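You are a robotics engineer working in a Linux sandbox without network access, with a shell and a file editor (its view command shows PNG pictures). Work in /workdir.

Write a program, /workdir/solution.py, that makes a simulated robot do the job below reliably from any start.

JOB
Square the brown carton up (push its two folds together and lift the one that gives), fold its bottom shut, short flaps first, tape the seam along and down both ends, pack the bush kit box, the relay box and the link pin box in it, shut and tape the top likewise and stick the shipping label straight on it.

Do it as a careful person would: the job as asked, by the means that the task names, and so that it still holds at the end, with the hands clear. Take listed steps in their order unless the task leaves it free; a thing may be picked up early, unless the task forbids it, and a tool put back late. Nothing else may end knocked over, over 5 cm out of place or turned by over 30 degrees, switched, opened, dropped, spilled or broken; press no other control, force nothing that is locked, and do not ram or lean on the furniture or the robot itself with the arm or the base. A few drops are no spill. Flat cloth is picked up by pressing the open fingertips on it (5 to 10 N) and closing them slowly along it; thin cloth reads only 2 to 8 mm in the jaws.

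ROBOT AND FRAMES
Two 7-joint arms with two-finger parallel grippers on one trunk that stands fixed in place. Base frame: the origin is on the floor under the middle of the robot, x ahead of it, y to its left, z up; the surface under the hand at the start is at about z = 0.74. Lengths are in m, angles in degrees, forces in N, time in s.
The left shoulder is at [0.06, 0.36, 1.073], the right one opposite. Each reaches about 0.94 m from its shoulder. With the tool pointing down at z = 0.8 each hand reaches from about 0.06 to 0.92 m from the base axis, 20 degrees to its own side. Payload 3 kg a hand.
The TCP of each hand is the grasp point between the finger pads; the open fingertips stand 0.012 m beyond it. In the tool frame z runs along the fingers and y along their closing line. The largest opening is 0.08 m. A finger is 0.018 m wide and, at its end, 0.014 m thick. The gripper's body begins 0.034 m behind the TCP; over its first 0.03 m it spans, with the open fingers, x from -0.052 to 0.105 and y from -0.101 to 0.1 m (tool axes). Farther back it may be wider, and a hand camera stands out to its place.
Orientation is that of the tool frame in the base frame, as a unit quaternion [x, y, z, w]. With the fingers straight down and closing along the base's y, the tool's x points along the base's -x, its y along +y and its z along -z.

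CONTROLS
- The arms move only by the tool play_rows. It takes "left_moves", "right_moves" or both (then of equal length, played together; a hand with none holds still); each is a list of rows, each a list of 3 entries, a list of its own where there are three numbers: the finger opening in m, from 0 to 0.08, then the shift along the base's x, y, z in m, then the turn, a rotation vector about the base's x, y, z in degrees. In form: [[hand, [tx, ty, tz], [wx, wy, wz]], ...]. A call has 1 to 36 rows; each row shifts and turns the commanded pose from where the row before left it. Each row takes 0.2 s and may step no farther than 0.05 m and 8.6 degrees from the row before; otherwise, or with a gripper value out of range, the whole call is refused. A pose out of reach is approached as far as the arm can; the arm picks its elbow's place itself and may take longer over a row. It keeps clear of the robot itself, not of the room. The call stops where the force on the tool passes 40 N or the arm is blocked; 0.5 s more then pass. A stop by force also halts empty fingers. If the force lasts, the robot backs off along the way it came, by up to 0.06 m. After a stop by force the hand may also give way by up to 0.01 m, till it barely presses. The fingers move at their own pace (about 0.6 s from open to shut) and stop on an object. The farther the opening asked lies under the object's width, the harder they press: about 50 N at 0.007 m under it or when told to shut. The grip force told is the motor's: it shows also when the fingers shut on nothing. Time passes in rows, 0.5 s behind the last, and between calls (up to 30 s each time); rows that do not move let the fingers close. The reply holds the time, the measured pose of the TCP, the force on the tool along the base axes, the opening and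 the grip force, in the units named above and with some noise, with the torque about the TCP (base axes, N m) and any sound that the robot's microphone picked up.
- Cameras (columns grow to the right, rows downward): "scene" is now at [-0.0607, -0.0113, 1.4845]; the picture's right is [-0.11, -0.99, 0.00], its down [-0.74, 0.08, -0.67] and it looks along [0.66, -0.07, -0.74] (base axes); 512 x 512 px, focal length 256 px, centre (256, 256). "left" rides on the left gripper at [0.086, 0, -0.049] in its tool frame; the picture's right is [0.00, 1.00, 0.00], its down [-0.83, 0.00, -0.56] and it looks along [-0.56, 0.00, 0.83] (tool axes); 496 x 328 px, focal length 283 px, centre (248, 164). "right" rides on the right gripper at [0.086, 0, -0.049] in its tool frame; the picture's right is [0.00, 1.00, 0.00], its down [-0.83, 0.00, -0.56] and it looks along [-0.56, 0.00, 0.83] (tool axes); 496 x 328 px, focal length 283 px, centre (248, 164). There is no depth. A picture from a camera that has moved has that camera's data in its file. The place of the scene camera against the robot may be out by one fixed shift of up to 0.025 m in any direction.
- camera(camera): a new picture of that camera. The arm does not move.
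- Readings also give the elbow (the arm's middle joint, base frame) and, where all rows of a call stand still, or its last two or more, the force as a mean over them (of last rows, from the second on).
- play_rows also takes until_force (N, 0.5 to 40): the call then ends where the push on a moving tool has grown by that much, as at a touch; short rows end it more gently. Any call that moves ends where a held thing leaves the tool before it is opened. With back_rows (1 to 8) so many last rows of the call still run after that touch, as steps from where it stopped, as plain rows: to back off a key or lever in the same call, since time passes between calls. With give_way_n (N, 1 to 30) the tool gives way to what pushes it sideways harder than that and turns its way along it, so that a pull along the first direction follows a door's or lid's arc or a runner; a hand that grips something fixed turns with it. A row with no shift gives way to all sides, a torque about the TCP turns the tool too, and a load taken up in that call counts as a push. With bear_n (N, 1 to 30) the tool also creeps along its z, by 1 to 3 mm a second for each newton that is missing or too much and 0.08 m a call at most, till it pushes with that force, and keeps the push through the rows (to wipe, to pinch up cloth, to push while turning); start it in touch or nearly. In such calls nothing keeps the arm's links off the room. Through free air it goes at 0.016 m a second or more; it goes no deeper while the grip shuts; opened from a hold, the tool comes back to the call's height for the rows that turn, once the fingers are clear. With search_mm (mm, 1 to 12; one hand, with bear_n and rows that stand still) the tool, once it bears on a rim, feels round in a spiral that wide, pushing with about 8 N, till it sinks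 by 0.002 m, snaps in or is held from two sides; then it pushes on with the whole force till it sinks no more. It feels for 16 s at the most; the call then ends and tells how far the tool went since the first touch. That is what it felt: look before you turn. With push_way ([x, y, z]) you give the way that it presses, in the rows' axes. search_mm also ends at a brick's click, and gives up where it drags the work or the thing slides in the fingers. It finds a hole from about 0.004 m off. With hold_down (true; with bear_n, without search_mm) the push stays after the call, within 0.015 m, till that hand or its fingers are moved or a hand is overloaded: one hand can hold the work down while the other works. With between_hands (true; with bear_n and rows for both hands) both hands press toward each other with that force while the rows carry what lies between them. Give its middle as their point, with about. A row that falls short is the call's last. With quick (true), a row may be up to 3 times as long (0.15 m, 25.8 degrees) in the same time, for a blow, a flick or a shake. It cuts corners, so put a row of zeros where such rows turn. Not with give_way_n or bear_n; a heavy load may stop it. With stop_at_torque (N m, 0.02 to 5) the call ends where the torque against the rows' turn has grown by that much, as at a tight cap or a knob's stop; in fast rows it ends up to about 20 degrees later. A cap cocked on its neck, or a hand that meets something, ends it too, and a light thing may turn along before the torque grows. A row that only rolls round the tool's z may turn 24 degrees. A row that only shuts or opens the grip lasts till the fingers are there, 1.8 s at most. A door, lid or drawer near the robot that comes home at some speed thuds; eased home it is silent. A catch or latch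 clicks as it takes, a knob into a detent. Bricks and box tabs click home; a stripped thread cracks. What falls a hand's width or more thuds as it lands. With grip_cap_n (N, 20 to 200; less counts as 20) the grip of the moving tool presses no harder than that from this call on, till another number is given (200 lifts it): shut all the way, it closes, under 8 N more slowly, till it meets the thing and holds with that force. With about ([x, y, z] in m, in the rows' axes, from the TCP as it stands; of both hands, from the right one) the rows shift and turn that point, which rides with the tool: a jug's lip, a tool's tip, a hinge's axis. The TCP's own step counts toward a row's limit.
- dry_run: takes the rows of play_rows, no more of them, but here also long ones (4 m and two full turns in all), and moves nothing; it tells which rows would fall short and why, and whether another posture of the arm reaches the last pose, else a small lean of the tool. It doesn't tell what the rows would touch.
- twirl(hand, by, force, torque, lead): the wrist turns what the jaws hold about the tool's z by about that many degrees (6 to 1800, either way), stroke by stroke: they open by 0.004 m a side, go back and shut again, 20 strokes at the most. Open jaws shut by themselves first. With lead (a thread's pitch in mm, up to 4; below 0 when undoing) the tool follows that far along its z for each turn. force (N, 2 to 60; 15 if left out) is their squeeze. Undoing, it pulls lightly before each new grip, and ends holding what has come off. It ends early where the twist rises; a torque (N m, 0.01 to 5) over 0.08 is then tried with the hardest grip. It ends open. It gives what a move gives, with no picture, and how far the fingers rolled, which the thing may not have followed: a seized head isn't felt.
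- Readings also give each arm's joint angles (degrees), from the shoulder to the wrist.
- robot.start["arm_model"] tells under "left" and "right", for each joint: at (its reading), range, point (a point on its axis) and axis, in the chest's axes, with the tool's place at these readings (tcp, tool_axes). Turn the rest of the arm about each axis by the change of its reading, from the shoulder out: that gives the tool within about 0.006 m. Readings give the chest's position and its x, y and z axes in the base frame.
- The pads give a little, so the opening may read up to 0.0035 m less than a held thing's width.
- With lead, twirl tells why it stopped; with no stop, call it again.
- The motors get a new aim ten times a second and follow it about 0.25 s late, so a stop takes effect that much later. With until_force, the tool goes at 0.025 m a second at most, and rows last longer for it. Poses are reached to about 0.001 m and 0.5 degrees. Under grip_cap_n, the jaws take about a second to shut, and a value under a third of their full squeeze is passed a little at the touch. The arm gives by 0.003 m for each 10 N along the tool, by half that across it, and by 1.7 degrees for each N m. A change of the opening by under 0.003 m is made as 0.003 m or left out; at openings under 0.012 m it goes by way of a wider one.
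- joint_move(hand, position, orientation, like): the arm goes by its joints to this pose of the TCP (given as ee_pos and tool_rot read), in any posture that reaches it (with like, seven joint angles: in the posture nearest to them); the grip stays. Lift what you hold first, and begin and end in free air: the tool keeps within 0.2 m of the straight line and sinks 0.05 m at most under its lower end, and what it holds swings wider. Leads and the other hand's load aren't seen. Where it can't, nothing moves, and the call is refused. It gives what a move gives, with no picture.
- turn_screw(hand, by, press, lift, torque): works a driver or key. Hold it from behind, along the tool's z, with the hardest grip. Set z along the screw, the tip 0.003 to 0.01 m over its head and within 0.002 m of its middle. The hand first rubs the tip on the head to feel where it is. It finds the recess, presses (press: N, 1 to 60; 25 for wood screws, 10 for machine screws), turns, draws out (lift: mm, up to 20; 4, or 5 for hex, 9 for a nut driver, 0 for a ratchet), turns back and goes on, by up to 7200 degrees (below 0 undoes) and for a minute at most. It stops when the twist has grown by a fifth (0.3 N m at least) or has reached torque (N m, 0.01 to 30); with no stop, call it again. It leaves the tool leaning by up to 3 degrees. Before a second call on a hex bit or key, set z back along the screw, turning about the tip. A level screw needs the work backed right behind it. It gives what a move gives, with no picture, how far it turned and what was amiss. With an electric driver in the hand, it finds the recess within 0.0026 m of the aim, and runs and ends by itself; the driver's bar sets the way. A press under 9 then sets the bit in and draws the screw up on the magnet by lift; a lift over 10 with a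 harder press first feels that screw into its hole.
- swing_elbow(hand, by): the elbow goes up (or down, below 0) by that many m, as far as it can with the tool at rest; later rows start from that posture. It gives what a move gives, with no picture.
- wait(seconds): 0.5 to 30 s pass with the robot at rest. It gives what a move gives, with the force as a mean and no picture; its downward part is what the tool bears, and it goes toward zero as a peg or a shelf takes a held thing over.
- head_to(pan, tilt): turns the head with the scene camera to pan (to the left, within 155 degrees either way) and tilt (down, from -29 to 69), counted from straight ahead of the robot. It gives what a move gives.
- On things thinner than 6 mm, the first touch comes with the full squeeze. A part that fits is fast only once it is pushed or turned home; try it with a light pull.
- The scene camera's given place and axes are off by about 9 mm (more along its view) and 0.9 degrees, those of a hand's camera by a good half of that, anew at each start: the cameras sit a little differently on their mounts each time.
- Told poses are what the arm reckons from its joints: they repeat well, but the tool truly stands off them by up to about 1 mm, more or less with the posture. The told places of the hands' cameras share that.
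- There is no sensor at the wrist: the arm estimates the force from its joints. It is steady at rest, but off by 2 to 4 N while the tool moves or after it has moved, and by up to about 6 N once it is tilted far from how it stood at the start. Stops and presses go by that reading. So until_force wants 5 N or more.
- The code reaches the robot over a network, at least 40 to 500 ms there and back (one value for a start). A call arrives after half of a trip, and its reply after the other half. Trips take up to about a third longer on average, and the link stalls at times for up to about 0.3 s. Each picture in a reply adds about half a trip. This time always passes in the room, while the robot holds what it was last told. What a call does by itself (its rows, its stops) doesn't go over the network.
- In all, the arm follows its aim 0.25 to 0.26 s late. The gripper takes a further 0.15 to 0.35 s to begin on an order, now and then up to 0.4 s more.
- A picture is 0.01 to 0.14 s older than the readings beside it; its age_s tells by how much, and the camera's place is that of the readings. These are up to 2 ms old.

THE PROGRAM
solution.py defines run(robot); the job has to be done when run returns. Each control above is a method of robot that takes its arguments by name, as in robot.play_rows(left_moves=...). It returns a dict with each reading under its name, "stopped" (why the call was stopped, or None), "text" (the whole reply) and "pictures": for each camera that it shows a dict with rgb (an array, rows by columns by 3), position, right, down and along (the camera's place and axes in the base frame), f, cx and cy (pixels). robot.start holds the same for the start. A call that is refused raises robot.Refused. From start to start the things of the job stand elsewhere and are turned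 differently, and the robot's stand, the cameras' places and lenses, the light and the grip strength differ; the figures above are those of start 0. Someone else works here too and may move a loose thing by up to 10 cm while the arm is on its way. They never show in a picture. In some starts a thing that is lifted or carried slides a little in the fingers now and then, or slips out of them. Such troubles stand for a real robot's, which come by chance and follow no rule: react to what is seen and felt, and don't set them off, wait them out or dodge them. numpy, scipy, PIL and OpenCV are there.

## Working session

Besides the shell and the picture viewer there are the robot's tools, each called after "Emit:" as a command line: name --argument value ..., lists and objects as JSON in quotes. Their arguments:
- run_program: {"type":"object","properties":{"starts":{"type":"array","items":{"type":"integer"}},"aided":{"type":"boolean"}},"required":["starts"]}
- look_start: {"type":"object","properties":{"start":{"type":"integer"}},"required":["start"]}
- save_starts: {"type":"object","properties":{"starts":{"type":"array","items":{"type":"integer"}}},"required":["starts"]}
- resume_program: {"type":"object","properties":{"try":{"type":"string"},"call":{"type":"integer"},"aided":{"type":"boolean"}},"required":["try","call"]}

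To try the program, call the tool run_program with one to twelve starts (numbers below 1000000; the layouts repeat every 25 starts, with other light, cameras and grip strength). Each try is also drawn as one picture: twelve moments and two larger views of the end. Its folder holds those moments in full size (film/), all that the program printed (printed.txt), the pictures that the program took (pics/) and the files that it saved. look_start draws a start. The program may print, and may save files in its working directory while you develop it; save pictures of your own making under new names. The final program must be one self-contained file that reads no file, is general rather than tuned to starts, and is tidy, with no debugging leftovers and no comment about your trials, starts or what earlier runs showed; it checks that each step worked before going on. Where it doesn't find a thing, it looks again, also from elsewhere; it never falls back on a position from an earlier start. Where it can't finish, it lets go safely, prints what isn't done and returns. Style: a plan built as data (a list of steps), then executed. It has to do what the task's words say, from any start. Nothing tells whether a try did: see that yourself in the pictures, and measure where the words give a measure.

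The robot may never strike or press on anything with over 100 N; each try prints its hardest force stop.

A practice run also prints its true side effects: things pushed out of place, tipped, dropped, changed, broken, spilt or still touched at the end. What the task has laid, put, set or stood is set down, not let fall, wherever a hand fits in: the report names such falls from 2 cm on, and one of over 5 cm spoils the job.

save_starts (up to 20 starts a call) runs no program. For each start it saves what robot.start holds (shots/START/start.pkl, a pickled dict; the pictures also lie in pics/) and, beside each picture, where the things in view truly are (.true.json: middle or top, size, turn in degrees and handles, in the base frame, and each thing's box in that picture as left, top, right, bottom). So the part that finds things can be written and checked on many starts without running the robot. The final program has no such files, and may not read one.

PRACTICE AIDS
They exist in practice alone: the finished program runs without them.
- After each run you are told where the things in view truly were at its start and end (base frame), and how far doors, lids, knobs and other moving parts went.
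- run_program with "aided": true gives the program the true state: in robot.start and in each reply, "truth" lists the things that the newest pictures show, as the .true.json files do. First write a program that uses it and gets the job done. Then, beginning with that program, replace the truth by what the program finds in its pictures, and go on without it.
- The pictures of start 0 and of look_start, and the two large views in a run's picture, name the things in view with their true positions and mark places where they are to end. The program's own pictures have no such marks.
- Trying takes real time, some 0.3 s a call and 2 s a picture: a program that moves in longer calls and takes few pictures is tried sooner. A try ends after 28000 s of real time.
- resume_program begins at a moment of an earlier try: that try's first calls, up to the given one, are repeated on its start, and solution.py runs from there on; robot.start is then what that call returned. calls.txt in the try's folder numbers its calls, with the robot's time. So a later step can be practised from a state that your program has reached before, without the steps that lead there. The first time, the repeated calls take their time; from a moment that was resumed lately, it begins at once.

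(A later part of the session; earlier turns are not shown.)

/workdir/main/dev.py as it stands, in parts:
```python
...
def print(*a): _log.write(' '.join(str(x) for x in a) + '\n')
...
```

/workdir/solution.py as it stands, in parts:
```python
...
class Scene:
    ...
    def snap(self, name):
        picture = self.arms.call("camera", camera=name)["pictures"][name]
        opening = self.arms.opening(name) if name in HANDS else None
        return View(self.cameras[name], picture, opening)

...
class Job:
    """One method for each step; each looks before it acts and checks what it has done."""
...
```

Emit:
run_program --starts '[60,61,62,63,64,65,66,67,68,69,70,71]'

```text
start 60: the program ran to its end; ended at 1247 s after 550 calls; force stops 1, the hardest at 40 N; side effects: none; picture: runs/115_start60/film.png
truly, at the start (base frame, m): bush kit box middle [0.65, -0.236, 0.758], turned -101.0 degrees; brown carton inside top [0.669, 0.137, 0.818], turned -101.0 degrees; relay box middle [0.551, 0.264, 0.758], turned -89.0 degrees; link pin box middle [0.85, 0.27, 0.755], turned -7.0 degrees; shipping label middle [0.884, -0.195, 0.815], turned -68.0 degrees; brown carton left bottom flap middle [0.636, 0.178, 0.748], turned to 0.0 degrees (shut 90.0, open 0.0); brown carton front bottom flap middle [0.625, 0.145, 0.742], turned to 0.0 degrees (shut 90.0, open 0.0); brown carton back bottom flap middle [0.598, -0.003, 0.751], turned to 0.0 degrees (shut 90.0, open 0.0); brown carton left wall middle [0.719, 0.163, 0.748], turned to 2.0 degrees (shut 90.0, open 0.0); red tape gun middle [0.717, 0.443, 0.769], turned 4.0 degrees; brown carton back wall middle [0.685, -0.019, 0.751], turned to 178.0 degrees (shut 90.0, open 0.0); brown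 carton left top flap middle [0.803, 0.147, 0.748], turned to 0.0 degrees (shut 90.0, open 0.0); brown carton front top flap middle [0.8, 0.112, 0.742], turned to 0.0 degrees (shut 90.0, open 0.0); brown carton back top flap middle [0.773, -0.035, 0.751], turned to 0.0 degrees (shut 90.0, open 0.0)
truly, at the end (base frame, m): brown carton middle [0.693, -0.037, 0.792], turned -155.0 degrees; shipping label middle [0.639, 0.062, 0.845], turned -66.0 degrees; red tape gun middle [0.717, 0.443, 0.769], turned 5.0 degrees
truly, parts that move: brown carton left bottom flap turns from 90 (shut) to 0 (open) degrees: 0 at the start, 0 to 95.4 on the way, 89.7 at the end; brown carton front bottom flap turns from 90 (shut) to 0 (open) degrees: 0 at the start, 0 to 90.3 on the way, 90 at the end; brown carton back bottom flap turns from 90 (shut) to 0 (open) degrees: 0 at the start, -1.1 to 90.3 on the way, 90 at the end; brown carton left wall turns from 90 (shut) to 0 (open) degrees: 2 at the start, 2 to 135 on the way, 89 at the end; brown carton back wall turns from 90 (shut) to 0 (open) degrees: 178 at the start, 45 to 178 on the way, 91 at the end; brown carton left top flap turns from 90 (shut) to 0 (open) degrees: 0 at the start, -0.4 to 94.3 on the way, 89.9 at the end; brown carton front top flap turns from 90 (shut) to 0 (open) degrees: 0 at the start, -45.7 to 90.3 on the way, 90.2 at the end; brown carton back top flap turns from 90 (shut) to 0 (open) degrees: 0 at the start, -46.3 to 90.3 on the way, 90.2 at the end
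Could not move the boxes out of the way: stopped in row 5 (left hand): the force on the tool passed its limit at 40 N (the readings are from after the stop); the commanded pose is now the measured one
Could not pack the link pin box: stopped in row 6 (left hand): the held thing left the tool; the commanded pose is now the measured one
All done.

start 61: the program ran to its end; ended at 1081 s after 513 calls; force stops 1, the hardest at 40 N; side effects: none; picture: runs/115_start61/film.png
truly, at the start (base frame, m): brown carton middle [0.736, 0.005, 0.742], turned -102.0 degrees; bush kit box middle [0.699, -0.332, 0.758], turned -84.0 degrees; brown carton inside top [0.692, 0.015, 0.818], turned -102.0 degrees; relay box middle [0.581, 0.205, 0.758], turned 148.0 degrees; link pin box middle [0.75, 0.209, 0.755], turned -11.0 degrees; shipping label middle [0.881, -0.242, 0.815], turned -116.0 degrees; brown carton right bottom flap middle [0.613, -0.158, 0.744], turned to -0.0 degrees (shut 90.0, open 0.0); brown carton back bottom flap middle [0.617, -0.122, 0.751], turned to 0.0 degrees (shut 90.0, open 0.0); brown carton back wall middle [0.704, -0.141, 0.751], turned to 178.0 degrees (shut 90.0, open 0.0); brown carton left bottom flap middle [0.66, 0.058, 0.748], turned to 0.0 degrees (shut 90.0, open 0.0); brown carton front bottom flap middle [0.649, 0.024, 0.742], turned to 0.0 degrees (shut 90.0, open 0.0); red tape gun middle [0.742, 0.353, 0.769], turned -4.0 degrees; brown carton back top flap middle [0.791, -0.16, 0.751], turned to 0.0 degrees (shut 90.0, open 0.0); brown carton left wall middle [0.743, 0.039, 0.748], turned to 2.0 degrees (shut 90.0, open 0.0)
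truly, at the end (base frame, m): brown carton middle [0.691, -0.036, 0.792], turned -154.0 degrees; shipping label middle [0.638, 0.063, 0.845], turned -65.0 degrees; red tape gun middle [0.743, 0.354, 0.769], turned -3.0 degrees
truly, parts that move: brown carton right bottom flap turns from 90 (shut) to 0 (open) degrees: -0 at the start, -0 to 93.5 on the way, 89.7 at the end; brown carton back bottom flap turns from 90 (shut) to 0 (open) degrees: 0 at the start, -0.4 to 90.3 on the way, 90 at the end; brown carton back wall turns from 90 (shut) to 0 (open) degrees: 178 at the start, 45 to 178 on the way, 89.3 at the end; brown carton left bottom flap turns from 90 (shut) to 0 (open) degrees: 0 at the start, 0 to 94.8 on the way, 89.7 at the end; brown carton front bottom flap turns from 90 (shut) to 0 (open) degrees: 0 at the start, 0 to 90.3 on the way, 90 at the end; brown carton back top flap turns from 90 (shut) to 0 (open) degrees: 0 at the start, -45.6 to 90.3 on the way, 90.2 at the end; brown carton left wall turns from 90 (shut) to 0 (open) degrees: 2 at the start, 2 to 135 on the way, 90.7 at the end; brown carton left top flap turns from 90 (shut) to 0 (open) degrees: 0 at the start, 0 to 94.9 on the way, 89.9 at the end
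All done.

start 62: the program ran to its end; ended at 1169 s after 519 calls; force stops 0; side effects: none; picture: runs/115_start62/film.png
truly, at the start (base frame, m): brown carton middle [0.688, 0.037, 0.742], turned -72.0 degrees; bush kit box middle [0.581, -0.306, 0.758], turned -69.0 degrees; brown carton inside top [0.646, 0.024, 0.818], turned -72.0 degrees; relay box middle [0.831, 0.23, 0.758], turned -79.0 degrees; link pin box middle [0.646, 0.228, 0.755], turned 150.0 degrees; shipping label middle [0.708, -0.307, 0.815], turned -77.0 degrees; label feeder middle [0.733, -0.301, 0.777], turned -77.0 degrees; brown carton left bottom flap middle [0.597, 0.045, 0.748], turned to 0.0 degrees (shut 90.0, open 0.0); brown carton left wall middle [0.678, 0.071, 0.748], turned to 2.0 degrees (shut 90.0, open 0.0); brown carton back bottom flap middle [0.649, -0.132, 0.751], turned to 0.0 degrees (shut 90.0, open 0.0); brown carton front bottom flap middle [0.604, 0.01, 0.742], turned to 0.0 degrees (shut 90.0, open 0.0); brown carton left top flap middle [0.759, 0.096, 0.748], turned to 0.0 degrees (shut 90.0, open 0.0); brown carton front top flap middle [0.773, 0.064, 0.742], turned to 0.0 degrees (shut 90.0, open 0.0); brown carton back wall middle [0.733, -0.106, 0.751], turned to 178.0 degrees (shut 90.0, open 0.0); red tape gun middle [0.815, 0.367, 0.769], turned -1.0 degrees; brown carton back top flap middle [0.818, -0.079, 0.751], turned to 0.0 degrees (shut 90.0, open 0.0)
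truly, at the end (base frame, m): brown carton middle [0.691, -0.017, 0.792], turned -155.0 degrees; shipping label middle [0.643, 0.082, 0.845], turned -65.0 degrees; label feeder middle [0.733, -0.301, 0.777], turned -77.0 degrees
truly, parts that move: brown carton left bottom flap turns from 90 (shut) to 0 (open) degrees: 0 at the start, 0 to 95.3 on the way, 89.7 at the end; brown carton left wall turns from 90 (shut) to 0 (open) degrees: 2 at the start, 2 to 135 on the way, 91 at the end; brown carton back bottom flap turns from 90 (shut) to 0 (open) degrees: 0 at the start, -1.5 to 90.3 on the way, 90 at the end; brown carton front bottom flap turns from 90 (shut) to 0 (open) degrees: 0 at the start, -1.4 to 90.3 on the way, 90 at the end; brown carton left top flap turns from 90 (shut) to 0 (open) degrees: 0 at the start, 0 to 95.4 on the way, 89.9 at the end; brown carton front top flap turns from 90 (shut) to 0 (open) degrees: 0 at the start, -46.2 to 90.3 on the way, 90.2 at the end; brown carton back wall turns from 90 (shut) to 0 (open) degrees: 178 at the start, 45 to 178 on the way, 89 at the end; brown carton back top flap turns from 90 (shut) to 0 (open) degrees: 0 at the start, -45.6 to 90.3 on the way, 90.2 at the end
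All done.

start 63: the program ran to its end; ended at 1090 s after 501 calls; force stops 0; side effects: none; picture: runs/115_start63/film.png
truly, at the start (base frame, m): brown carton middle [0.723, 0.084, 0.742], turned -106.0 degrees; bush kit box middle [0.722, -0.299, 0.758], turned 111.0 degrees; brown carton inside top [0.681, 0.097, 0.818], turned -106.0 degrees; relay box middle [0.819, 0.281, 0.758], turned 160.0 degrees; link pin box middle [0.698, 0.282, 0.755], turned 19.0 degrees; shipping label middle [0.841, -0.257, 0.815], turned -106.0 degrees; brown carton left bottom flap middle [0.652, 0.142, 0.748], turned to 0.0 degrees (shut 90.0, open 0.0); brown carton front bottom flap middle [0.638, 0.109, 0.742], turned to 0.0 degrees (shut 90.0, open 0.0); brown carton left wall middle [0.733, 0.118, 0.748], turned to 2.0 degrees (shut 90.0, open 0.0); red tape gun middle [0.832, 0.439, 0.769], turned -13.0 degrees; brown carton left top flap middle [0.815, 0.094, 0.748], turned to 0.0 degrees (shut 90.0, open 0.0); brown carton front top flap middle [0.809, 0.059, 0.742], turned to 0.0 degrees (shut 90.0, open 0.0); brown carton back bottom flap middle [0.596, -0.034, 0.751], turned to 0.0 degrees (shut 90.0, open 0.0)
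truly, at the end (base frame, m): brown carton middle [0.693, -0.037, 0.792], turned -155.0 degrees; shipping label middle [0.64, 0.062, 0.845], turned -66.0 degrees
truly, parts that move: brown carton left bottom flap turns from 90 (shut) to 0 (open) degrees: 0 at the start, 0 to 95.1 on the way, 89.7 at the end; brown carton front bottom flap turns from 90 (shut) to 0 (open) degrees: 0 at the start, -1.5 to 90.3 on the way, 90 at the end; brown carton left wall turns from 90 (shut) to 0 (open) degrees: 2 at the start, 2 to 135 on the way, 88.9 at the end; brown carton left top flap turns from 90 (shut) to 0 (open) degrees: 0 at the start, 0 to 93.9 on the way, 89.9 at the end; brown carton front top flap turns from 90 (shut) to 0 (open) degrees: 0 at the start, -45.8 to 90.3 on the way, 90.2 at the end; brown carton back bottom flap turns from 90 (shut) to 0 (open) degrees: 0 at the start, -1.5 to 90.3 on the way, 90 at the end; brown carton right top flap turns from 90 (shut) to 0 (open) degrees: -0 at the start, -0 to 95.3 on the way, 89.9 at the end; brown carton back top flap turns from 90 (shut) to 0 (open) degrees: 0 at the start, -46 to 90.3 on the way, 90.2 at the end
All done.

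start 64: the program ran to its end; ended at 943 s after 471 calls; force stops 0; side effects: parcel gun is still touched; picture: runs/115_start64/film.png
truly, at the start (base frame, m): bush kit box middle [0.631, -0.22, 0.758], turned 0.0 degrees; brown carton inside top [0.665, 0.096, 0.818], turned -94.0 degrees; relay box middle [0.64, 0.273, 0.758], turned -93.0 degrees; link pin box middle [0.842, 0.286, 0.755], turned -177.0 degrees; shipping label middle [0.748, -0.279, 0.815], turned -71.0 degrees; brown carton back bottom flap middle [0.61, -0.05, 0.751], turned to 0.0 degrees (shut 90.0, open 0.0); brown carton left bottom flap middle [0.627, 0.134, 0.748], turned to 0.0 degrees (shut 90.0, open 0.0); brown carton front bottom flap middle [0.62, 0.099, 0.742], turned to 0.0 degrees (shut 90.0, open 0.0); brown carton left wall middle [0.712, 0.128, 0.748], turned to 2.0 degrees (shut 90.0, open 0.0); brown carton back wall middle [0.698, -0.056, 0.751], turned to 178.0 degrees (shut 90.0, open 0.0); label feeder middle [0.772, -0.27, 0.777], turned -71.0 degrees; brown carton left top flap middle [0.796, 0.122, 0.748], turned to 0.0 degrees (shut 90.0, open 0.0); brown carton back top flap middle [0.787, -0.063, 0.751], turned to 0.0 degrees (shut 90.0, open 0.0); brown carton front top flap middle [0.798, 0.087, 0.742], turned to 0.0 degrees (shut 90.0, open 0.0); red tape gun middle [0.801, 0.457, 0.769], turned -8.0 degrees
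truly, at the end (base frame, m): brown carton middle [0.681, -0.027, 0.792], turned -155.0 degrees; shipping label middle [0.748, -0.279, 0.815], turned -71.0 degrees; red tape gun middle [0.798, 0.317, 1.028], turned 49.0 degrees; brown carton back top flap middle [0.632, 0.077, 0.843], turned to 90.3 degrees (shut 90.0, open 0.0); brown carton back wall middle [0.615, 0.112, 0.792], turned to 90.1 degrees (shut 90.0, open 0.0); brown carton front top flap middle [0.665, 0.007, 0.843], turned to 90.3 degrees (shut 90.0, open 0.0); brown carton right top flap middle [0.582, 0.011, 0.839], turned to 90.0 degrees (shut 90.0, open 0.0); carton leaflet middle [1.069, 0.066, 0.873], turned -90.0 degrees
truly, parts that move: brown carton back bottom flap turns from 90 (shut) to 0 (open) degrees: 0 at the start, -1.4 to 90.3 on the way, 90 at the end; brown carton left bottom flap turns from 90 (shut) to 0 (open) degrees: 0 at the start, 0 to 95.1 on the way, 89.7 at the end; brown carton front bottom flap turns from 90 (shut) to 0 (open) degrees: 0 at the start, -1.2 to 90.3 on the way, 90 at the end; brown carton left wall turns from 90 (shut) to 0 (open) degrees: 2 at the start, 2 to 121.7 on the way, 89.9 at the end; brown carton back wall turns from 90 (shut) to 0 (open) degrees: 178 at the start, 58.3 to 178 on the way, 90.1 at the end; brown carton left top flap turns from 90 (shut) to 0 (open) degrees: 0 at the start, 0 to 94.3 on the way, 90 at the end; brown carton back top flap turns from 90 (shut) to 0 (open) degrees: 0 at the start, -45.7 to 90.3 on the way, 90.3 at the end; brown carton front top flap turns from 90 (shut) to 0 (open) degrees: 0 at the start, -46.1 to 90.3 on the way, 90.3 at the end
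Could not tape the top: the tape is not cut
Could not get clear: the left arm does not reach
Could not get clear: the left arm does not reach
Could not get clear: the left arm does not reach
Could not get clear: the left arm does not reach
Could not get clear: the left arm does not reach
Could not get clear: the left arm does not reach
Not done: tape the top; put the tape gun back; make sure of the top tape; lay the label on the top; press the label down; draw the hands clear

start 65: the program ran to its end; ended at 1229 s after 522 calls; force stops 0; side effects: none; picture: runs/115_start65/film.png
truly, at the start (base frame, m): bush kit box middle [0.631, -0.258, 0.758], turned 77.0 degrees; brown carton inside top [0.632, 0.118, 0.818], turned -95.0 degrees; relay box middle [0.594, 0.298, 0.758], turned -57.0 degrees; link pin box middle [0.754, 0.306, 0.755], turned 160.0 degrees; shipping label middle [0.875, -0.231, 0.815], turned -105.0 degrees; brown carton right wall middle [0.661, -0.07, 0.744], turned to 2.0 degrees (shut 90.0, open 0.0); brown carton left bottom flap middle [0.595, 0.157, 0.748], turned to 0.0 degrees (shut 90.0, open 0.0); brown carton right top flap middle [0.746, -0.077, 0.744], turned to -0.0 degrees (shut 90.0, open 0.0); brown carton back wall middle [0.664, -0.035, 0.751], turned to 178.0 degrees (shut 90.0, open 0.0); brown carton front bottom flap middle [0.588, 0.122, 0.742], turned to 0.0 degrees (shut 90.0, open 0.0); brown carton back bottom flap middle [0.576, -0.027, 0.751], turned to 0.0 degrees (shut 90.0, open 0.0); brown carton back top flap middle [0.753, -0.042, 0.751], turned to 0.0 degrees (shut 90.0, open 0.0); label feeder middle [0.9, -0.237, 0.777], turned -105.0 degrees; brown carton left wall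 middle [0.68, 0.15, 0.748], turned to 2.0 degrees (shut 90.0, open 0.0)
truly, at the end (base frame, m): brown carton middle [0.692, -0.037, 0.792], turned -155.0 degrees; shipping label middle [0.64, 0.063, 0.845], turned -65.0 degrees
truly, parts that move: brown carton right wall turns from 90 (shut) to 0 (open) degrees: 2 at the start, 2 to 122 on the way, 89.9 at the end; brown carton left bottom flap turns from 90 (shut) to 0 (open) degrees: 0 at the start, -0.1 to 95.3 on the way, 89.7 at the end; brown carton right top flap turns from 90 (shut) to 0 (open) degrees: -0 at the start, -0 to 94.4 on the way, 89.9 at the end; brown carton back wall turns from 90 (shut) to 0 (open) degrees: 178 at the start, 58 to 178 on the way, 90.1 at the end; brown carton front bottom flap turns from 90 (shut) to 0 (open) degrees: 0 at the start, -3.9 to 90.3 on the way, 90 at the end; brown carton back bottom flap turns from 90 (shut) to 0 (open) degrees: 0 at the start, -4.2 to 90.3 on the way, 90 at the end; brown carton back top flap turns from 90 (shut) to 0 (open) degrees: 0 at the start, -45.9 to 90.3 on the way, 90.2 at the end; brown carton left wall turns from 90 (shut) to 0 (open) degrees: 2 at the start, 2 to 122 on the way, 89.9 at the end
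All done.

start 66: the program ran to its end; ended at 1316 s after 599 calls; force stops 0; side effects: none; picture: runs/115_start66/film.png
truly, at the start (base frame, m): bush kit box middle [0.735, -0.394, 0.758], turned -83.0 degrees; brown carton inside top [0.675, 0.036, 0.818], turned -96.0 degrees; relay box middle [0.577, 0.172, 0.758], turned 173.0 degrees; link pin box middle [0.806, 0.227, 0.755], turned -13.0 degrees; shipping label middle [0.84, -0.272, 0.815], turned -110.0 degrees; brown carton back bottom flap middle [0.614, -0.108, 0.751], turned to 0.0 degrees (shut 90.0, open 0.0); brown carton back wall middle [0.703, -0.118, 0.751], turned to 178.0 degrees (shut 90.0, open 0.0); brown carton left bottom flap middle [0.638, 0.075, 0.748], turned to 0.0 degrees (shut 90.0, open 0.0); brown carton front bottom flap middle [0.631, 0.041, 0.742], turned to 0.0 degrees (shut 90.0, open 0.0); brown carton back top flap middle [0.791, -0.128, 0.751], turned to 0.0 degrees (shut 90.0, open 0.0); brown carton left wall middle [0.723, 0.066, 0.748], turned to 2.0 degrees (shut 90.0, open 0.0); label feeder middle [0.864, -0.281, 0.777], turned -110.0 degrees; brown carton left top flap middle [0.807, 0.057, 0.748], turned to 0.0 degrees (shut 90.0, open 0.0); brown carton front top flap middle [0.807, 0.021, 0.742], turned to 0.0 degrees (shut 90.0, open 0.0)
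truly, at the end (base frame, m): brown carton middle [0.69, -0.036, 0.792], turned -155.0 degrees; shipping label middle [0.641, 0.064, 0.845], turned -66.0 degrees; red tape gun middle [0.767, 0.389, 0.769], turned -10.0 degrees
truly, parts that move: brown carton back bottom flap turns from 90 (shut) to 0 (open) degrees: 0 at the start, -0.2 to 90.3 on the way, 90 at the end; brown carton back wall turns from 90 (shut) to 0 (open) degrees: 178 at the start, 45 to 178 on the way, 88.9 at the end; brown carton left bottom flap turns from 90 (shut) to 0 (open) degrees: 0 at the start, 0 to 94.8 on the way, 89.7 at the end; brown carton front bottom flap turns from 90 (shut) to 0 (open) degrees: 0 at the start, 0 to 90.3 on the way, 90 at the end; brown carton back top flap turns from 90 (shut) to 0 (open) degrees: 0 at the start, -45.8 to 90.3 on the way, 90.2 at the end; brown carton left wall turns from 90 (shut) to 0 (open) degrees: 2 at the start, 2 to 135 on the way, 91.1 at the end; brown carton left top flap turns from 90 (shut) to 0 (open) degrees: 0 at the start, -0.3 to 94.8 on the way, 89.9 at the end; brown carton front top flap turns from 90 (shut) to 0 (open) degrees: 0 at the start, -46 to 90.3 on the way, 90.2 at the end
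Could not put the tape gun back: stopped in row 11 (left hand): the held thing left the tool; the commanded pose is now the measured one
Could not pack the bush kit box: stopped in row 5 (right hand): the held thing left the tool; the commanded pose is now the measured one
Could not pack the link pin box: stopped in row 5 (left hand): the held thing left the tool; the commanded pose is now the measured one
All done.

start 67: the program ran to its end; ended at 784 s after 371 calls; force stops 1, the hardest at 40 N; side effects: none; picture: runs/115_start67/film.png
truly, at the start (base frame, m): brown carton middle [0.716, 0.057, 0.742], turned -90.0 degrees; bush kit box middle [0.608, -0.267, 0.758], turned -138.0 degrees; brown carton inside top [0.671, 0.057, 0.818], turned -90.0 degrees; relay box middle [0.615, 0.211, 0.758], turned -13.0 degrees; link pin box middle [0.726, 0.241, 0.755], turned 6.0 degrees; shipping label middle [0.842, -0.299, 0.815], turned -104.0 degrees; brown carton right bottom flap middle [0.63, -0.128, 0.744], turned to -0.0 degrees (shut 90.0, open 0.0); brown carton back bottom flap middle [0.626, -0.093, 0.751], turned to 0.0 degrees (shut 90.0, open 0.0); brown carton right wall middle [0.715, -0.128, 0.744], turned to 2.0 degrees (shut 90.0, open 0.0); brown carton back wall middle [0.715, -0.093, 0.751], turned to 178.0 degrees (shut 90.0, open 0.0); brown carton left bottom flap middle [0.631, 0.092, 0.748], turned to 0.0 degrees (shut 90.0, open 0.0); label feeder middle [0.868, -0.306, 0.777], turned -104.0 degrees; brown carton front bottom flap middle [0.627, 0.057, 0.742], turned to 0.0 degrees (shut 90.0, open 0.0); brown carton back top flap middle [0.804, -0.093, 0.751], turned to 0.0 degrees (shut 90.0, open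 0.0); red tape gun middle [0.729, 0.367, 0.769], turned -3.0 degrees; brown carton left wall middle [0.716, 0.092, 0.748], turned to 2.0 degrees (shut 90.0, open 0.0)
truly, at the end (base frame, m): brown carton middle [0.807, 0.105, 0.866], turned 148.0 degrees; bush kit box middle [0.66, -0.584, 0.758], turned -90.0 degrees; brown carton inside top [0.767, 0.039, 0.911], turned 148.0 degrees; relay box middle [0.66, 0.509, 0.758], turned 0.0 degrees; link pin box middle [0.802, 0.565, 0.755], turned 115.0 degrees; shipping label middle [0.842, -0.299, 0.815], turned -104.0 degrees; brown carton back bottom flap middle [0.74, 0.001, 0.941], turned to 51.9 degrees (shut 90.0, open 0.0); brown carton front bottom flap middle [0.792, 0.08, 0.942], turned to 49.6 degrees (shut 90.0, open 0.0); brown carton right bottom flap middle [0.703, 0.079, 0.915], turned to 87.6 degrees (shut 90.0, open 0.0); brown carton right wall middle [0.671, 0.099, 0.866], turned to 89.2 degrees (shut 90.0, open 0.0); brown carton back wall middle [0.724, -0.025, 0.866], turned to 90.8 degrees (shut 90.0, open 0.0); brown carton left bottom flap middle [0.829, 0.001, 0.915], turned to 87.5 degrees (shut 90.0, open 0.0); brown carton left wall middle [0.861, -0.019, 0.866], turned to 89.2 degrees (shut 90.0, open 0.0); brown carton right top flap middle [0.671, 0.099, 0.782], turned to -0.0 degrees (shut 90.0, open 0.0); brown carton back top flap middle [0.725, -0.024, 0.778], turned to 1.1 degrees (shut 90.0, open 0.0)
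truly, parts that move: brown carton right bottom flap turns from 90 (shut) to 0 (open) degrees: -0 at the start, -0 to 93.3 on the way, 87.6 at the end; brown carton back bottom flap turns from 90 (shut) to 0 (open) degrees: 0 at the start, -1.4 to 90.3 on the way, 51.9 at the end; brown carton right wall turns from 90 (shut) to 0 (open) degrees: 2 at the start, 2 to 98.6 on the way, 89.2 at the end; brown carton back wall turns from 90 (shut) to 0 (open) degrees: 178 at the start, 45 to 178 on the way, 90.8 at the end; brown carton left bottom flap turns from 90 (shut) to 0 (open) degrees: 0 at the start, 0 to 95.3 on the way, 87.5 at the end; brown carton front bottom flap turns from 90 (shut) to 0 (open) degrees: 0 at the start, -1.5 to 90.3 on the way, 49.6 at the end; brown carton back top flap turns from 90 (shut) to 0 (open) degrees: 0 at the start, 0 to 3 on the way, 1.1 at the end; brown carton left wall turns from 90 (shut) to 0 (open) degrees: 2 at the start, 2 to 135 on the way, 89.2 at the end
Could not tape the bottom: the left arm does not reach
Could not tape the bottom: the right arm does not reach
Could not get clear: the right arm does not reach
Could not tape the bottom: the right arm does not reach
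Could not tape the bottom: the right arm does not reach
Could not get clear: the right arm does not reach
Could not tape the bottom: the right arm does not reach
Could not tape the bottom: the right arm does not reach
Not done: tape the bottom; put the tape gun back; make sure of the bottom tape; turn the carton over; spread the top flaps; pack the relay box; pack the bush kit box; pack the link pin box; raise the top flaps; turn the carton's ends to the hands; fold the short top flaps; turn the carton for taping; fold the long top flaps; tape the top; put the tape gun back; make sure of the top tape; lay the label on the top; press the label down; draw the hands clear

start 68: the program ran to its end; ended at 1189 s after 522 calls; force stops 0; side effects: none; picture: runs/115_start68/film.png
truly, at the start (base frame, m): brown carton middle [0.735, 0.095, 0.742], turned -98.0 degrees; bush kit box middle [0.62, -0.25, 0.758], turned -70.0 degrees; brown carton inside top [0.691, 0.102, 0.818], turned -98.0 degrees; relay box middle [0.595, 0.285, 0.758], turned -153.0 degrees; link pin box middle [0.801, 0.281, 0.755], turned -6.0 degrees; shipping label middle [0.711, -0.248, 0.815], turned -92.0 degrees; brown carton left bottom flap middle [0.656, 0.142, 0.748], turned to 0.0 degrees (shut 90.0, open 0.0); brown carton back bottom flap middle [0.626, -0.041, 0.751], turned to 0.0 degrees (shut 90.0, open 0.0); label feeder middle [0.737, -0.249, 0.777], turned -92.0 degrees; brown carton front bottom flap middle [0.647, 0.108, 0.742], turned to 0.0 degrees (shut 90.0, open 0.0); brown carton back wall middle [0.714, -0.053, 0.751], turned to 178.0 degrees (shut 90.0, open 0.0); brown carton left wall middle [0.74, 0.13, 0.748], turned to 2.0 degrees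 (shut 90.0, open 0.0); red tape gun middle [0.769, 0.461, 0.769], turned -5.0 degrees; brown carton back top flap middle [0.802, -0.066, 0.751], turned to 0.0 degrees (shut 90.0, open 0.0); brown carton left top flap middle [0.824, 0.118, 0.748], turned to 0.0 degrees (shut 90.0, open 0.0); brown carton front top flap middle [0.823, 0.083, 0.742], turned to 0.0 degrees (shut 90.0, open 0.0)
truly, at the end (base frame, m): brown carton middle [0.672, 0.024, 0.792], turned -155.0 degrees; shipping label middle [0.621, 0.121, 0.845], turned -65.0 degrees; brown carton back top flap middle [0.625, 0.129, 0.843], turned to 90.2 degrees (shut 90.0, open 0.0); brown carton back wall middle [0.608, 0.163, 0.792], turned to 89.4 degrees (shut 90.0, open 0.0); red tape gun middle [0.765, 0.465, 0.769], turned -5.0 degrees
truly, parts that move: brown carton left bottom flap turns from 90 (shut) to 0 (open) degrees: 0 at the start, 0 to 94.9 on the way, 89.7 at the end; brown carton back bottom flap turns from 90 (shut) to 0 (open) degrees: 0 at the start, -1 to 90.3 on the way, 90 at the end; brown carton front bottom flap turns from 90 (shut) to 0 (open) degrees: 0 at the start, 0 to 90.3 on the way, 90 at the end; brown carton back wall turns from 90 (shut) to 0 (open) degrees: 178 at the start, 45 to 178 on the way, 89.4 at the end; brown carton left wall turns from 90 (shut) to 0 (open) degrees: 2 at the start, 2 to 135 on the way, 90.6 at the end; brown carton back top flap turns from 90 (shut) to 0 (open) degrees: 0 at the start, -45.8 to 90.3 on the way, 90.2 at the end; brown carton left top flap turns from 90 (shut) to 0 (open) degrees: 0 at the start, 0 to 94.9 on the way, 89.9 at the end; brown carton front top flap turns from 90 (shut) to 0 (open) degrees: 0 at the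 start, -46.4 to 90.3 on the way, 90.2 at the end
All done.

start 69: the program ran to its end; ended at 1134 s after 550 calls; force stops 0; side effects: none; picture: runs/115_start69/film.png
truly, at the start (base frame, m): brown carton middle [0.679, 0.061, 0.742], turned -79.0 degrees; bush kit box middle [0.618, -0.314, 0.758], turned -106.0 degrees; brown carton inside top [0.635, 0.052, 0.818], turned -79.0 degrees; relay box middle [0.718, 0.246, 0.758], turned -166.0 degrees; link pin box middle [0.554, 0.256, 0.755], turned -90.0 degrees; shipping label middle [0.757, -0.281, 0.815], turned -106.0 degrees; brown carton back bottom flap middle [0.621, -0.104, 0.751], turned to 0.0 degrees (shut 90.0, open 0.0); brown carton left wall middle [0.672, 0.095, 0.748], turned to 2.0 degrees (shut 90.0, open 0.0); brown carton left bottom flap middle [0.589, 0.078, 0.748], turned to 0.0 degrees (shut 90.0, open 0.0); brown carton left top flap middle [0.755, 0.112, 0.748], turned to 0.0 degrees (shut 90.0, open 0.0); red tape gun middle [0.796, 0.458, 0.769], turned -9.0 degrees; brown carton back wall middle [0.709, -0.086, 0.751], turned to 178.0 degrees (shut 90.0, open 0.0); brown carton front bottom flap middle [0.592, 0.043, 0.742], turned to 0.0 degrees (shut 90.0, open 0.0); brown carton front top flap middle [0.766, 0.078, 0.742], turned to 0.0 degrees (shut 90.0, open 0.0); label feeder middle [0.782, -0.288, 0.777], turned -106.0 degrees; brown carton back top flap middle [0.796, -0.069, 0.751], turned to 0.0 degrees (shut 90.0, open 0.0)
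truly, at the end (base frame, m): brown carton middle [0.672, -0.037, 0.792], turned -155.0 degrees; shipping label middle [0.623, 0.06, 0.845], turned -66.0 degrees
truly, parts that move: brown carton back bottom flap turns from 90 (shut) to 0 (open) degrees: 0 at the start, -1.4 to 90.3 on the way, 90 at the end; brown carton left wall turns from 90 (shut) to 0 (open) degrees: 2 at the start, 2 to 135 on the way, 90.6 at the end; brown carton left bottom flap turns from 90 (shut) to 0 (open) degrees: 0 at the start, 0 to 94.8 on the way, 89.7 at the end; brown carton left top flap turns from 90 (shut) to 0 (open) degrees: 0 at the start, 0 to 94.8 on the way, 89.9 at the end; brown carton back wall turns from 90 (shut) to 0 (open) degrees: 178 at the start, 45 to 178 on the way, 89.4 at the end; brown carton front bottom flap turns from 90 (shut) to 0 (open) degrees: 0 at the start, -1.4 to 90.3 on the way, 90 at the end; brown carton front top flap turns from 90 (shut) to 0 (open) degrees: 0 at the start, -46.2 to 90.3 on the way, 90.2 at the end; brown carton back top flap turns from 90 (shut) to 0 (open) degrees: 0 at the start, -45.5 to 90.3 on the way, 90.3 at the end
Could not pack the bush kit box: the bush kit box is not in the fingers
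All done.

start 70: the program ran to its end; ended at 1048 s after 517 calls; force stops 1, the hardest at 40 N; side effects: none; picture: runs/115_start70/film.png
truly, at the start (base frame, m): brown carton middle [0.711, 0.078, 0.742], turned -94.0 degrees; bush kit box middle [0.697, -0.305, 0.758], turned -158.0 degrees; brown carton inside top [0.666, 0.081, 0.818], turned -94.0 degrees; relay box middle [0.923, 0.153, 0.758], turned -22.0 degrees; link pin box middle [0.62, 0.323, 0.755], turned -124.0 degrees; shipping label middle [0.874, -0.145, 0.815], turned -121.0 degrees; brown carton back bottom flap middle [0.611, -0.065, 0.751], turned to 0.0 degrees (shut 90.0, open 0.0); brown carton back wall middle [0.7, -0.072, 0.751], turned to 178.0 degrees (shut 90.0, open 0.0); brown carton back top flap middle [0.788, -0.078, 0.751], turned to 0.0 degrees (shut 90.0, open 0.0); brown carton left bottom flap middle [0.628, 0.119, 0.748], turned to 0.0 degrees (shut 90.0, open 0.0); brown carton front bottom flap middle [0.622, 0.084, 0.742], turned to 0.0 degrees (shut 90.0, open 0.0); label feeder middle [0.896, -0.159, 0.777], turned -121.0 degrees; brown carton left wall middle [0.713, 0.113, 0.748], turned to 2.0 degrees (shut 90.0, open 0.0); brown carton front top flap middle [0.799, 0.072, 0.742], turned to 0.0 degrees (shut 90.0, open 0.0); brown carton left top flap middle [0.798, 0.107, 0.748], turned to 0.0 degrees (shut 90.0, open 0.0); red tape gun middle [0.857, 0.43, 0.769], turned -14.0 degrees
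truly, at the end (base frame, m): brown carton middle [0.691, -0.025, 0.792], turned -154.0 degrees; shipping label middle [0.638, 0.073, 0.845], turned -64.0 degrees
truly, parts that move: brown carton back bottom flap turns from 90 (shut) to 0 (open) degrees: 0 at the start, -0.3 to 90.3 on the way, 90 at the end; brown carton back wall turns from 90 (shut) to 0 (open) degrees: 178 at the start, 45 to 178 on the way, 89.6 at the end; brown carton back top flap turns from 90 (shut) to 0 (open) degrees: 0 at the start, -45.9 to 90.3 on the way, 90.2 at the end; brown carton left bottom flap turns from 90 (shut) to 0 (open) degrees: 0 at the start, 0 to 95 on the way, 89.7 at the end; brown carton front bottom flap turns from 90 (shut) to 0 (open) degrees: 0 at the start, 0 to 90.3 on the way, 90 at the end; brown carton left wall turns from 90 (shut) to 0 (open) degrees: 2 at the start, 2 to 135 on the way, 90.4 at the end; brown carton front top flap turns from 90 (shut) to 0 (open) degrees: 0 at the start, -45.6 to 90.3 on the way, 90.2 at the end; brown carton left top flap turns from 90 (shut) to 0 (open) degrees: 0 at the start, -1.3 to 95 on the way, 89.9 at the end
Could not move the boxes out of the way: the bush kit box is not in the fingers
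All done.

start 71: the program ran to its end; ended at 1056 s after 522 calls; force stops 1, the hardest at 40 N; side effects: none; picture: runs/115_start71/film.png
truly, at the start (base frame, m): brown carton middle [0.725, -0.025, 0.742], turned -90.0 degrees; bush kit box middle [0.658, -0.359, 0.758], turned 92.0 degrees; brown carton inside top [0.68, -0.025, 0.818], turned -90.0 degrees; relay box middle [0.64, 0.15, 0.758], turned -98.0 degrees; link pin box middle [0.78, 0.118, 0.755], turned -167.0 degrees; shipping label middle [0.795, -0.39, 0.815], turned -90.0 degrees; red tape gun middle [0.744, 0.269, 0.769], turned 10.0 degrees; brown carton left bottom flap middle [0.64, 0.01, 0.748], turned to 0.0 degrees (shut 90.0, open 0.0); brown carton front bottom flap middle [0.636, -0.025, 0.742], turned to 0.0 degrees (shut 90.0, open 0.0); brown carton left wall middle [0.725, 0.01, 0.748], turned to 2.0 degrees (shut 90.0, open 0.0)
truly, at the end (base frame, m): brown carton middle [0.68, -0.078, 0.792], turned -155.0 degrees; shipping label middle [0.629, 0.021, 0.845], turned -66.0 degrees
truly, parts that move: brown carton left bottom flap turns from 90 (shut) to 0 (open) degrees: 0 at the start, 0 to 94.4 on the way, 89.7 at the end; brown carton front bottom flap turns from 90 (shut) to 0 (open) degrees: 0 at the start, 0 to 90.3 on the way, 90 at the end; brown carton left wall turns from 90 (shut) to 0 (open) degrees: 2 at the start, 2 to 135 on the way, 91.1 at the end; brown carton left top flap turns from 90 (shut) to 0 (open) degrees: 0 at the start, -2.2 to 94.3 on the way, 89.9 at the end; brown carton front top flap turns from 90 (shut) to 0 (open) degrees: 0 at the start, -45.8 to 90.3 on the way, 90.2 at the end; brown carton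 right wall turns from 90 (shut) to 0 (open) degrees: 2 at the start, 2 to 98.2 on the way, 91.1 at the end; brown carton back wall turns from 90 (shut) to 0 (open) degrees: 178 at the start, 45 to 178 on the way, 88.9 at the end; brown carton back top flap turns from 90 (shut) to 0 (open) degrees: 0 at the start, -46.1 to 90.3 on the way, 90.2 at the end
All done.
```

```bash
cd /workdir && for s in 64 67; do echo == $s; ls runs/115_start$s/pics | grep png | sed 's/.png//' | tr '\n' ' ' | tail -c 700; echo; done; tail -62 runs/115_start64/calls.txt | awk '{printf "%s:%s:%s ",$1,$2,substr($4,1,4)}'; echo; echo; sed -n '150,235p' runs/115_start67/calls.txt | awk '{printf "%s:%s:%s ",$1,$2,substr($4,1,4)}'; ls runs/115_start64 runs/115_start64/film
```

```text
== 64
000_left 000_right 000_scene 006_scene 007_scene 010_left 014_right 019_right 024_right 031_left 036_left 040_scene 041_scene 044_right 051_left 057_left 076_right 091_left 105_left 116_left 134_left 138_right 150_left 154_right 171_left 175_right 187_left 190_right 202_left 205_right 209_left 214_left 227_left 269_left 274_left 277_right 281_left 286_right 303_left 307_right 315_left 317_right 321_left 327_left 336_left 341_right 346_right 355_right 360_left 365_left 375_left 385_left 388_right 401_left 404_right 420_left 423_right 435_left 439_right 450_left 453_right 457_left 461_left 474_left 
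== 67
000_left 000_right 000_scene 006_scene 007_scene 010_left 014_right 019_right 024_right 030_left 036_left 040_scene 044_right 050_left 056_left 072_right 088_left 106_right 117_right 135_left 139_right 151_left 154_right 172_left 175_right 187_left 191_right 203_left 206_right 210_left 215_left 227_left 246_left 249_right 252_scene 255_left 259_left 281_left 284_right 287_scene 290_left 294_left 314_left 318_right 321_scene 324_left 328_left 349_left 352_right 356_scene 359_left 363_left 383_left 386_right 389_scene 392_left 396_left 416_left 419_right 
410:823.5:play 411:823.6:came 412:825.1:play 413:827.1:play 414:831.3:play 415:833.7:join 416:835.6:play 417:843.6:play 418:845.7:play 419:846.5:play 420:847.3:play 421:848.0:play 422:850.2:play 423:850.3:came 424:855.5:play 425:856.3:play 426:857.1:play 427:857.8:play 428:858.6:play 429:863.4:play 430:864.1:play 431:864.9:play 432:865.7:play 433:866.5:play 434:868.0:play 435:870.4:play 436:871.5:play 437:879.3:play 438:886.5:play 439:887.7:play 440:889.0:play 441:889.8:play 442:890.6:play 443:896.8:play 444:897.7:play 445:898.6:play 446:899.4:play 447:900.4:play 448:901.1:play 449:903.1:play 450:904.9:play 451:906.1:play 452:907.2:play 453:908.4:play 454:914.6:play 455:916.5:play 456:918.6:play 457:920.2:play 458:921.9:play 459:925.6:join 460:927.3:play 461:930.2:play 462:932.0:play 463:932.8:play 464:934.6:play 465:935.4:play 466:937.2:play 467:938.1:play 468:939.9:play 469:940.7:play 470:942.5:play 471:943.3:play 

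150:327.1:play 151:330.0:join 152:331.2:play 153:331.3:came 154:334.0:join 155:335.5:play 156:335.6:came 157:337.8:join 158:340.1:join 159:342.9:play 160:344.3:play 161:346.5:play 162:351.7:play 163:353.5:play 164:354.7:play 165:356.9:join 166:357.9:play 167:358.1:came 168:360.4:join 169:361.2:play 170:361.3:came 171:363.3:join 172:365.6:join 173:367.5:play 174:367.6:came 175:370.4:play 176:373.2:play 177:374.9:play 178:375.0:came 179:376.6:play 180:378.6:play 181:382.7:play 182:385.4:join 183:386.6:play 184:394.4:play 185:396.3:play 186:397.1:play 187:398.0:play 188:399.4:play 189:399.5:came 190:404.0:play 191:405.8:play 192:408.0:play 193:409.4:play 194:410.8:play 195:414.7:join 196:415.6:play 197:419.7:play 198:429.6:play 199:432.7:play 200:433.9:play 201:435.2:play 202:437.1:play 203:439.4:join 204:441.6:join 205:443.6:play 206:443.7:came 207:445.7:join 208:446.9:play 209:447.0:came 210:451.8:join 211:453.3:join 212:453.4:came 213:455.1:join 214:456.3:play 215:456.4:came 216:459.1:play 217:462.0:play 218:463.6:play 219:463.6:came 220:465.2:play 221:467.1:play 222:470.6:play 223:474.0:join 224:475.1:play 225:477.0:play 226:477.8:play 227:479.4:play 228:481.2:play 229:485.0:join 230:488.5:play 231:498.3:play 232:501.4:play 233:502.9:play 234:504.1:play 235:506.0:play runs/115_start64:
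calls.txt
film
film.png
pics
printed.txt
solution.py

runs/115_start64/film:
00_0s.png
01_28s.png
02_56s.png
03_95s.png
04_140s.png
05_205s.png
06_327s.png
07_456s.png
08_599s.png
09_702s.png
10_825s.png
11_943s.png
```

View /workdir/runs/115_start64/film.png

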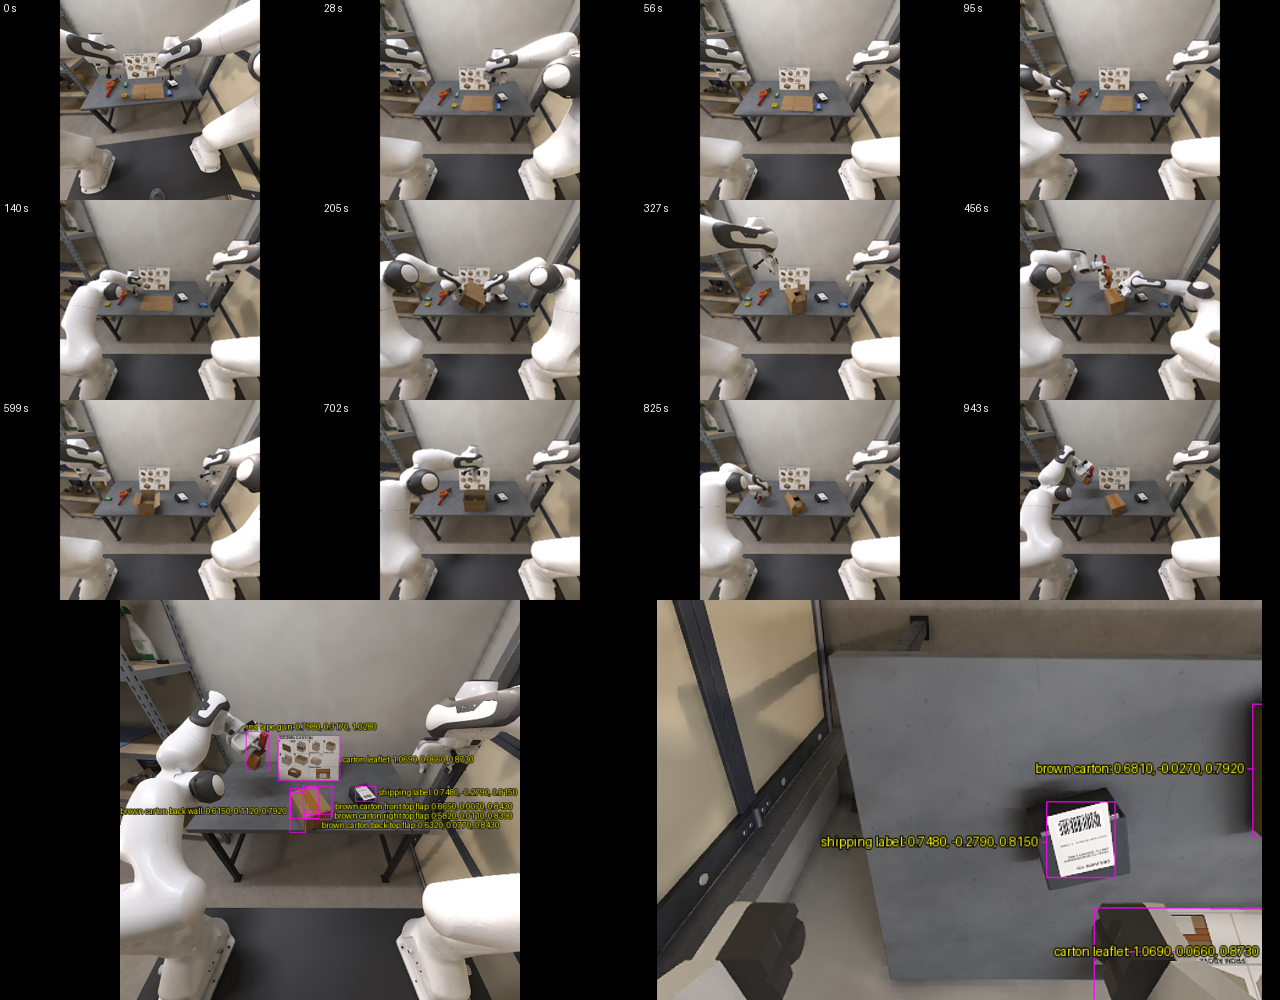

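```bash
cd /workdir && tools/P 115_start67:203left,206right,210left,215left,227left,246left,249right,252scene,259left
```

```text
(no output)
```

View /workdir/view/a.png

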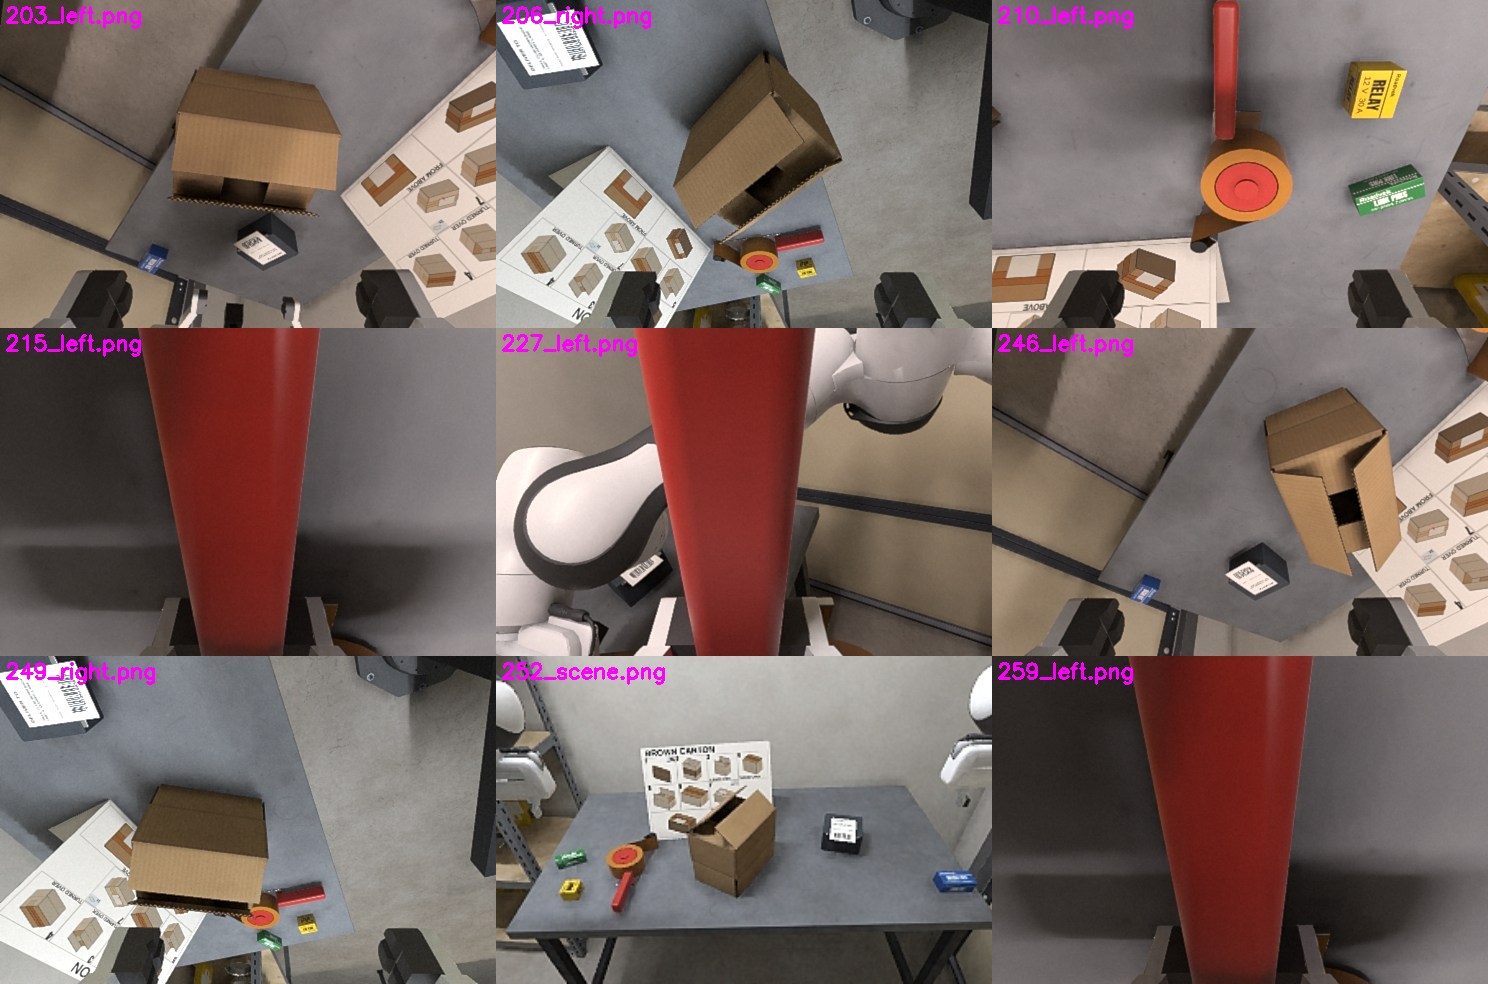

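```bash
cd /workdir && tools/B last=23 v=9,22 tries=3 && cat >> solution.py <<'EOF'
_tape = Job.tape
def tape(self):
    try: _tape(self)
    except Trouble as e:
        print('   TAPE TROUBLE', e); self.scene.snap('scene'); self.scene.snap('right'); self.scene.snap('left'); raise SystemExit
PLAN = [s._replace(action=tape) if s.action is _tape else s for s in PLAN]
EOF
```

```text
(no output)
```

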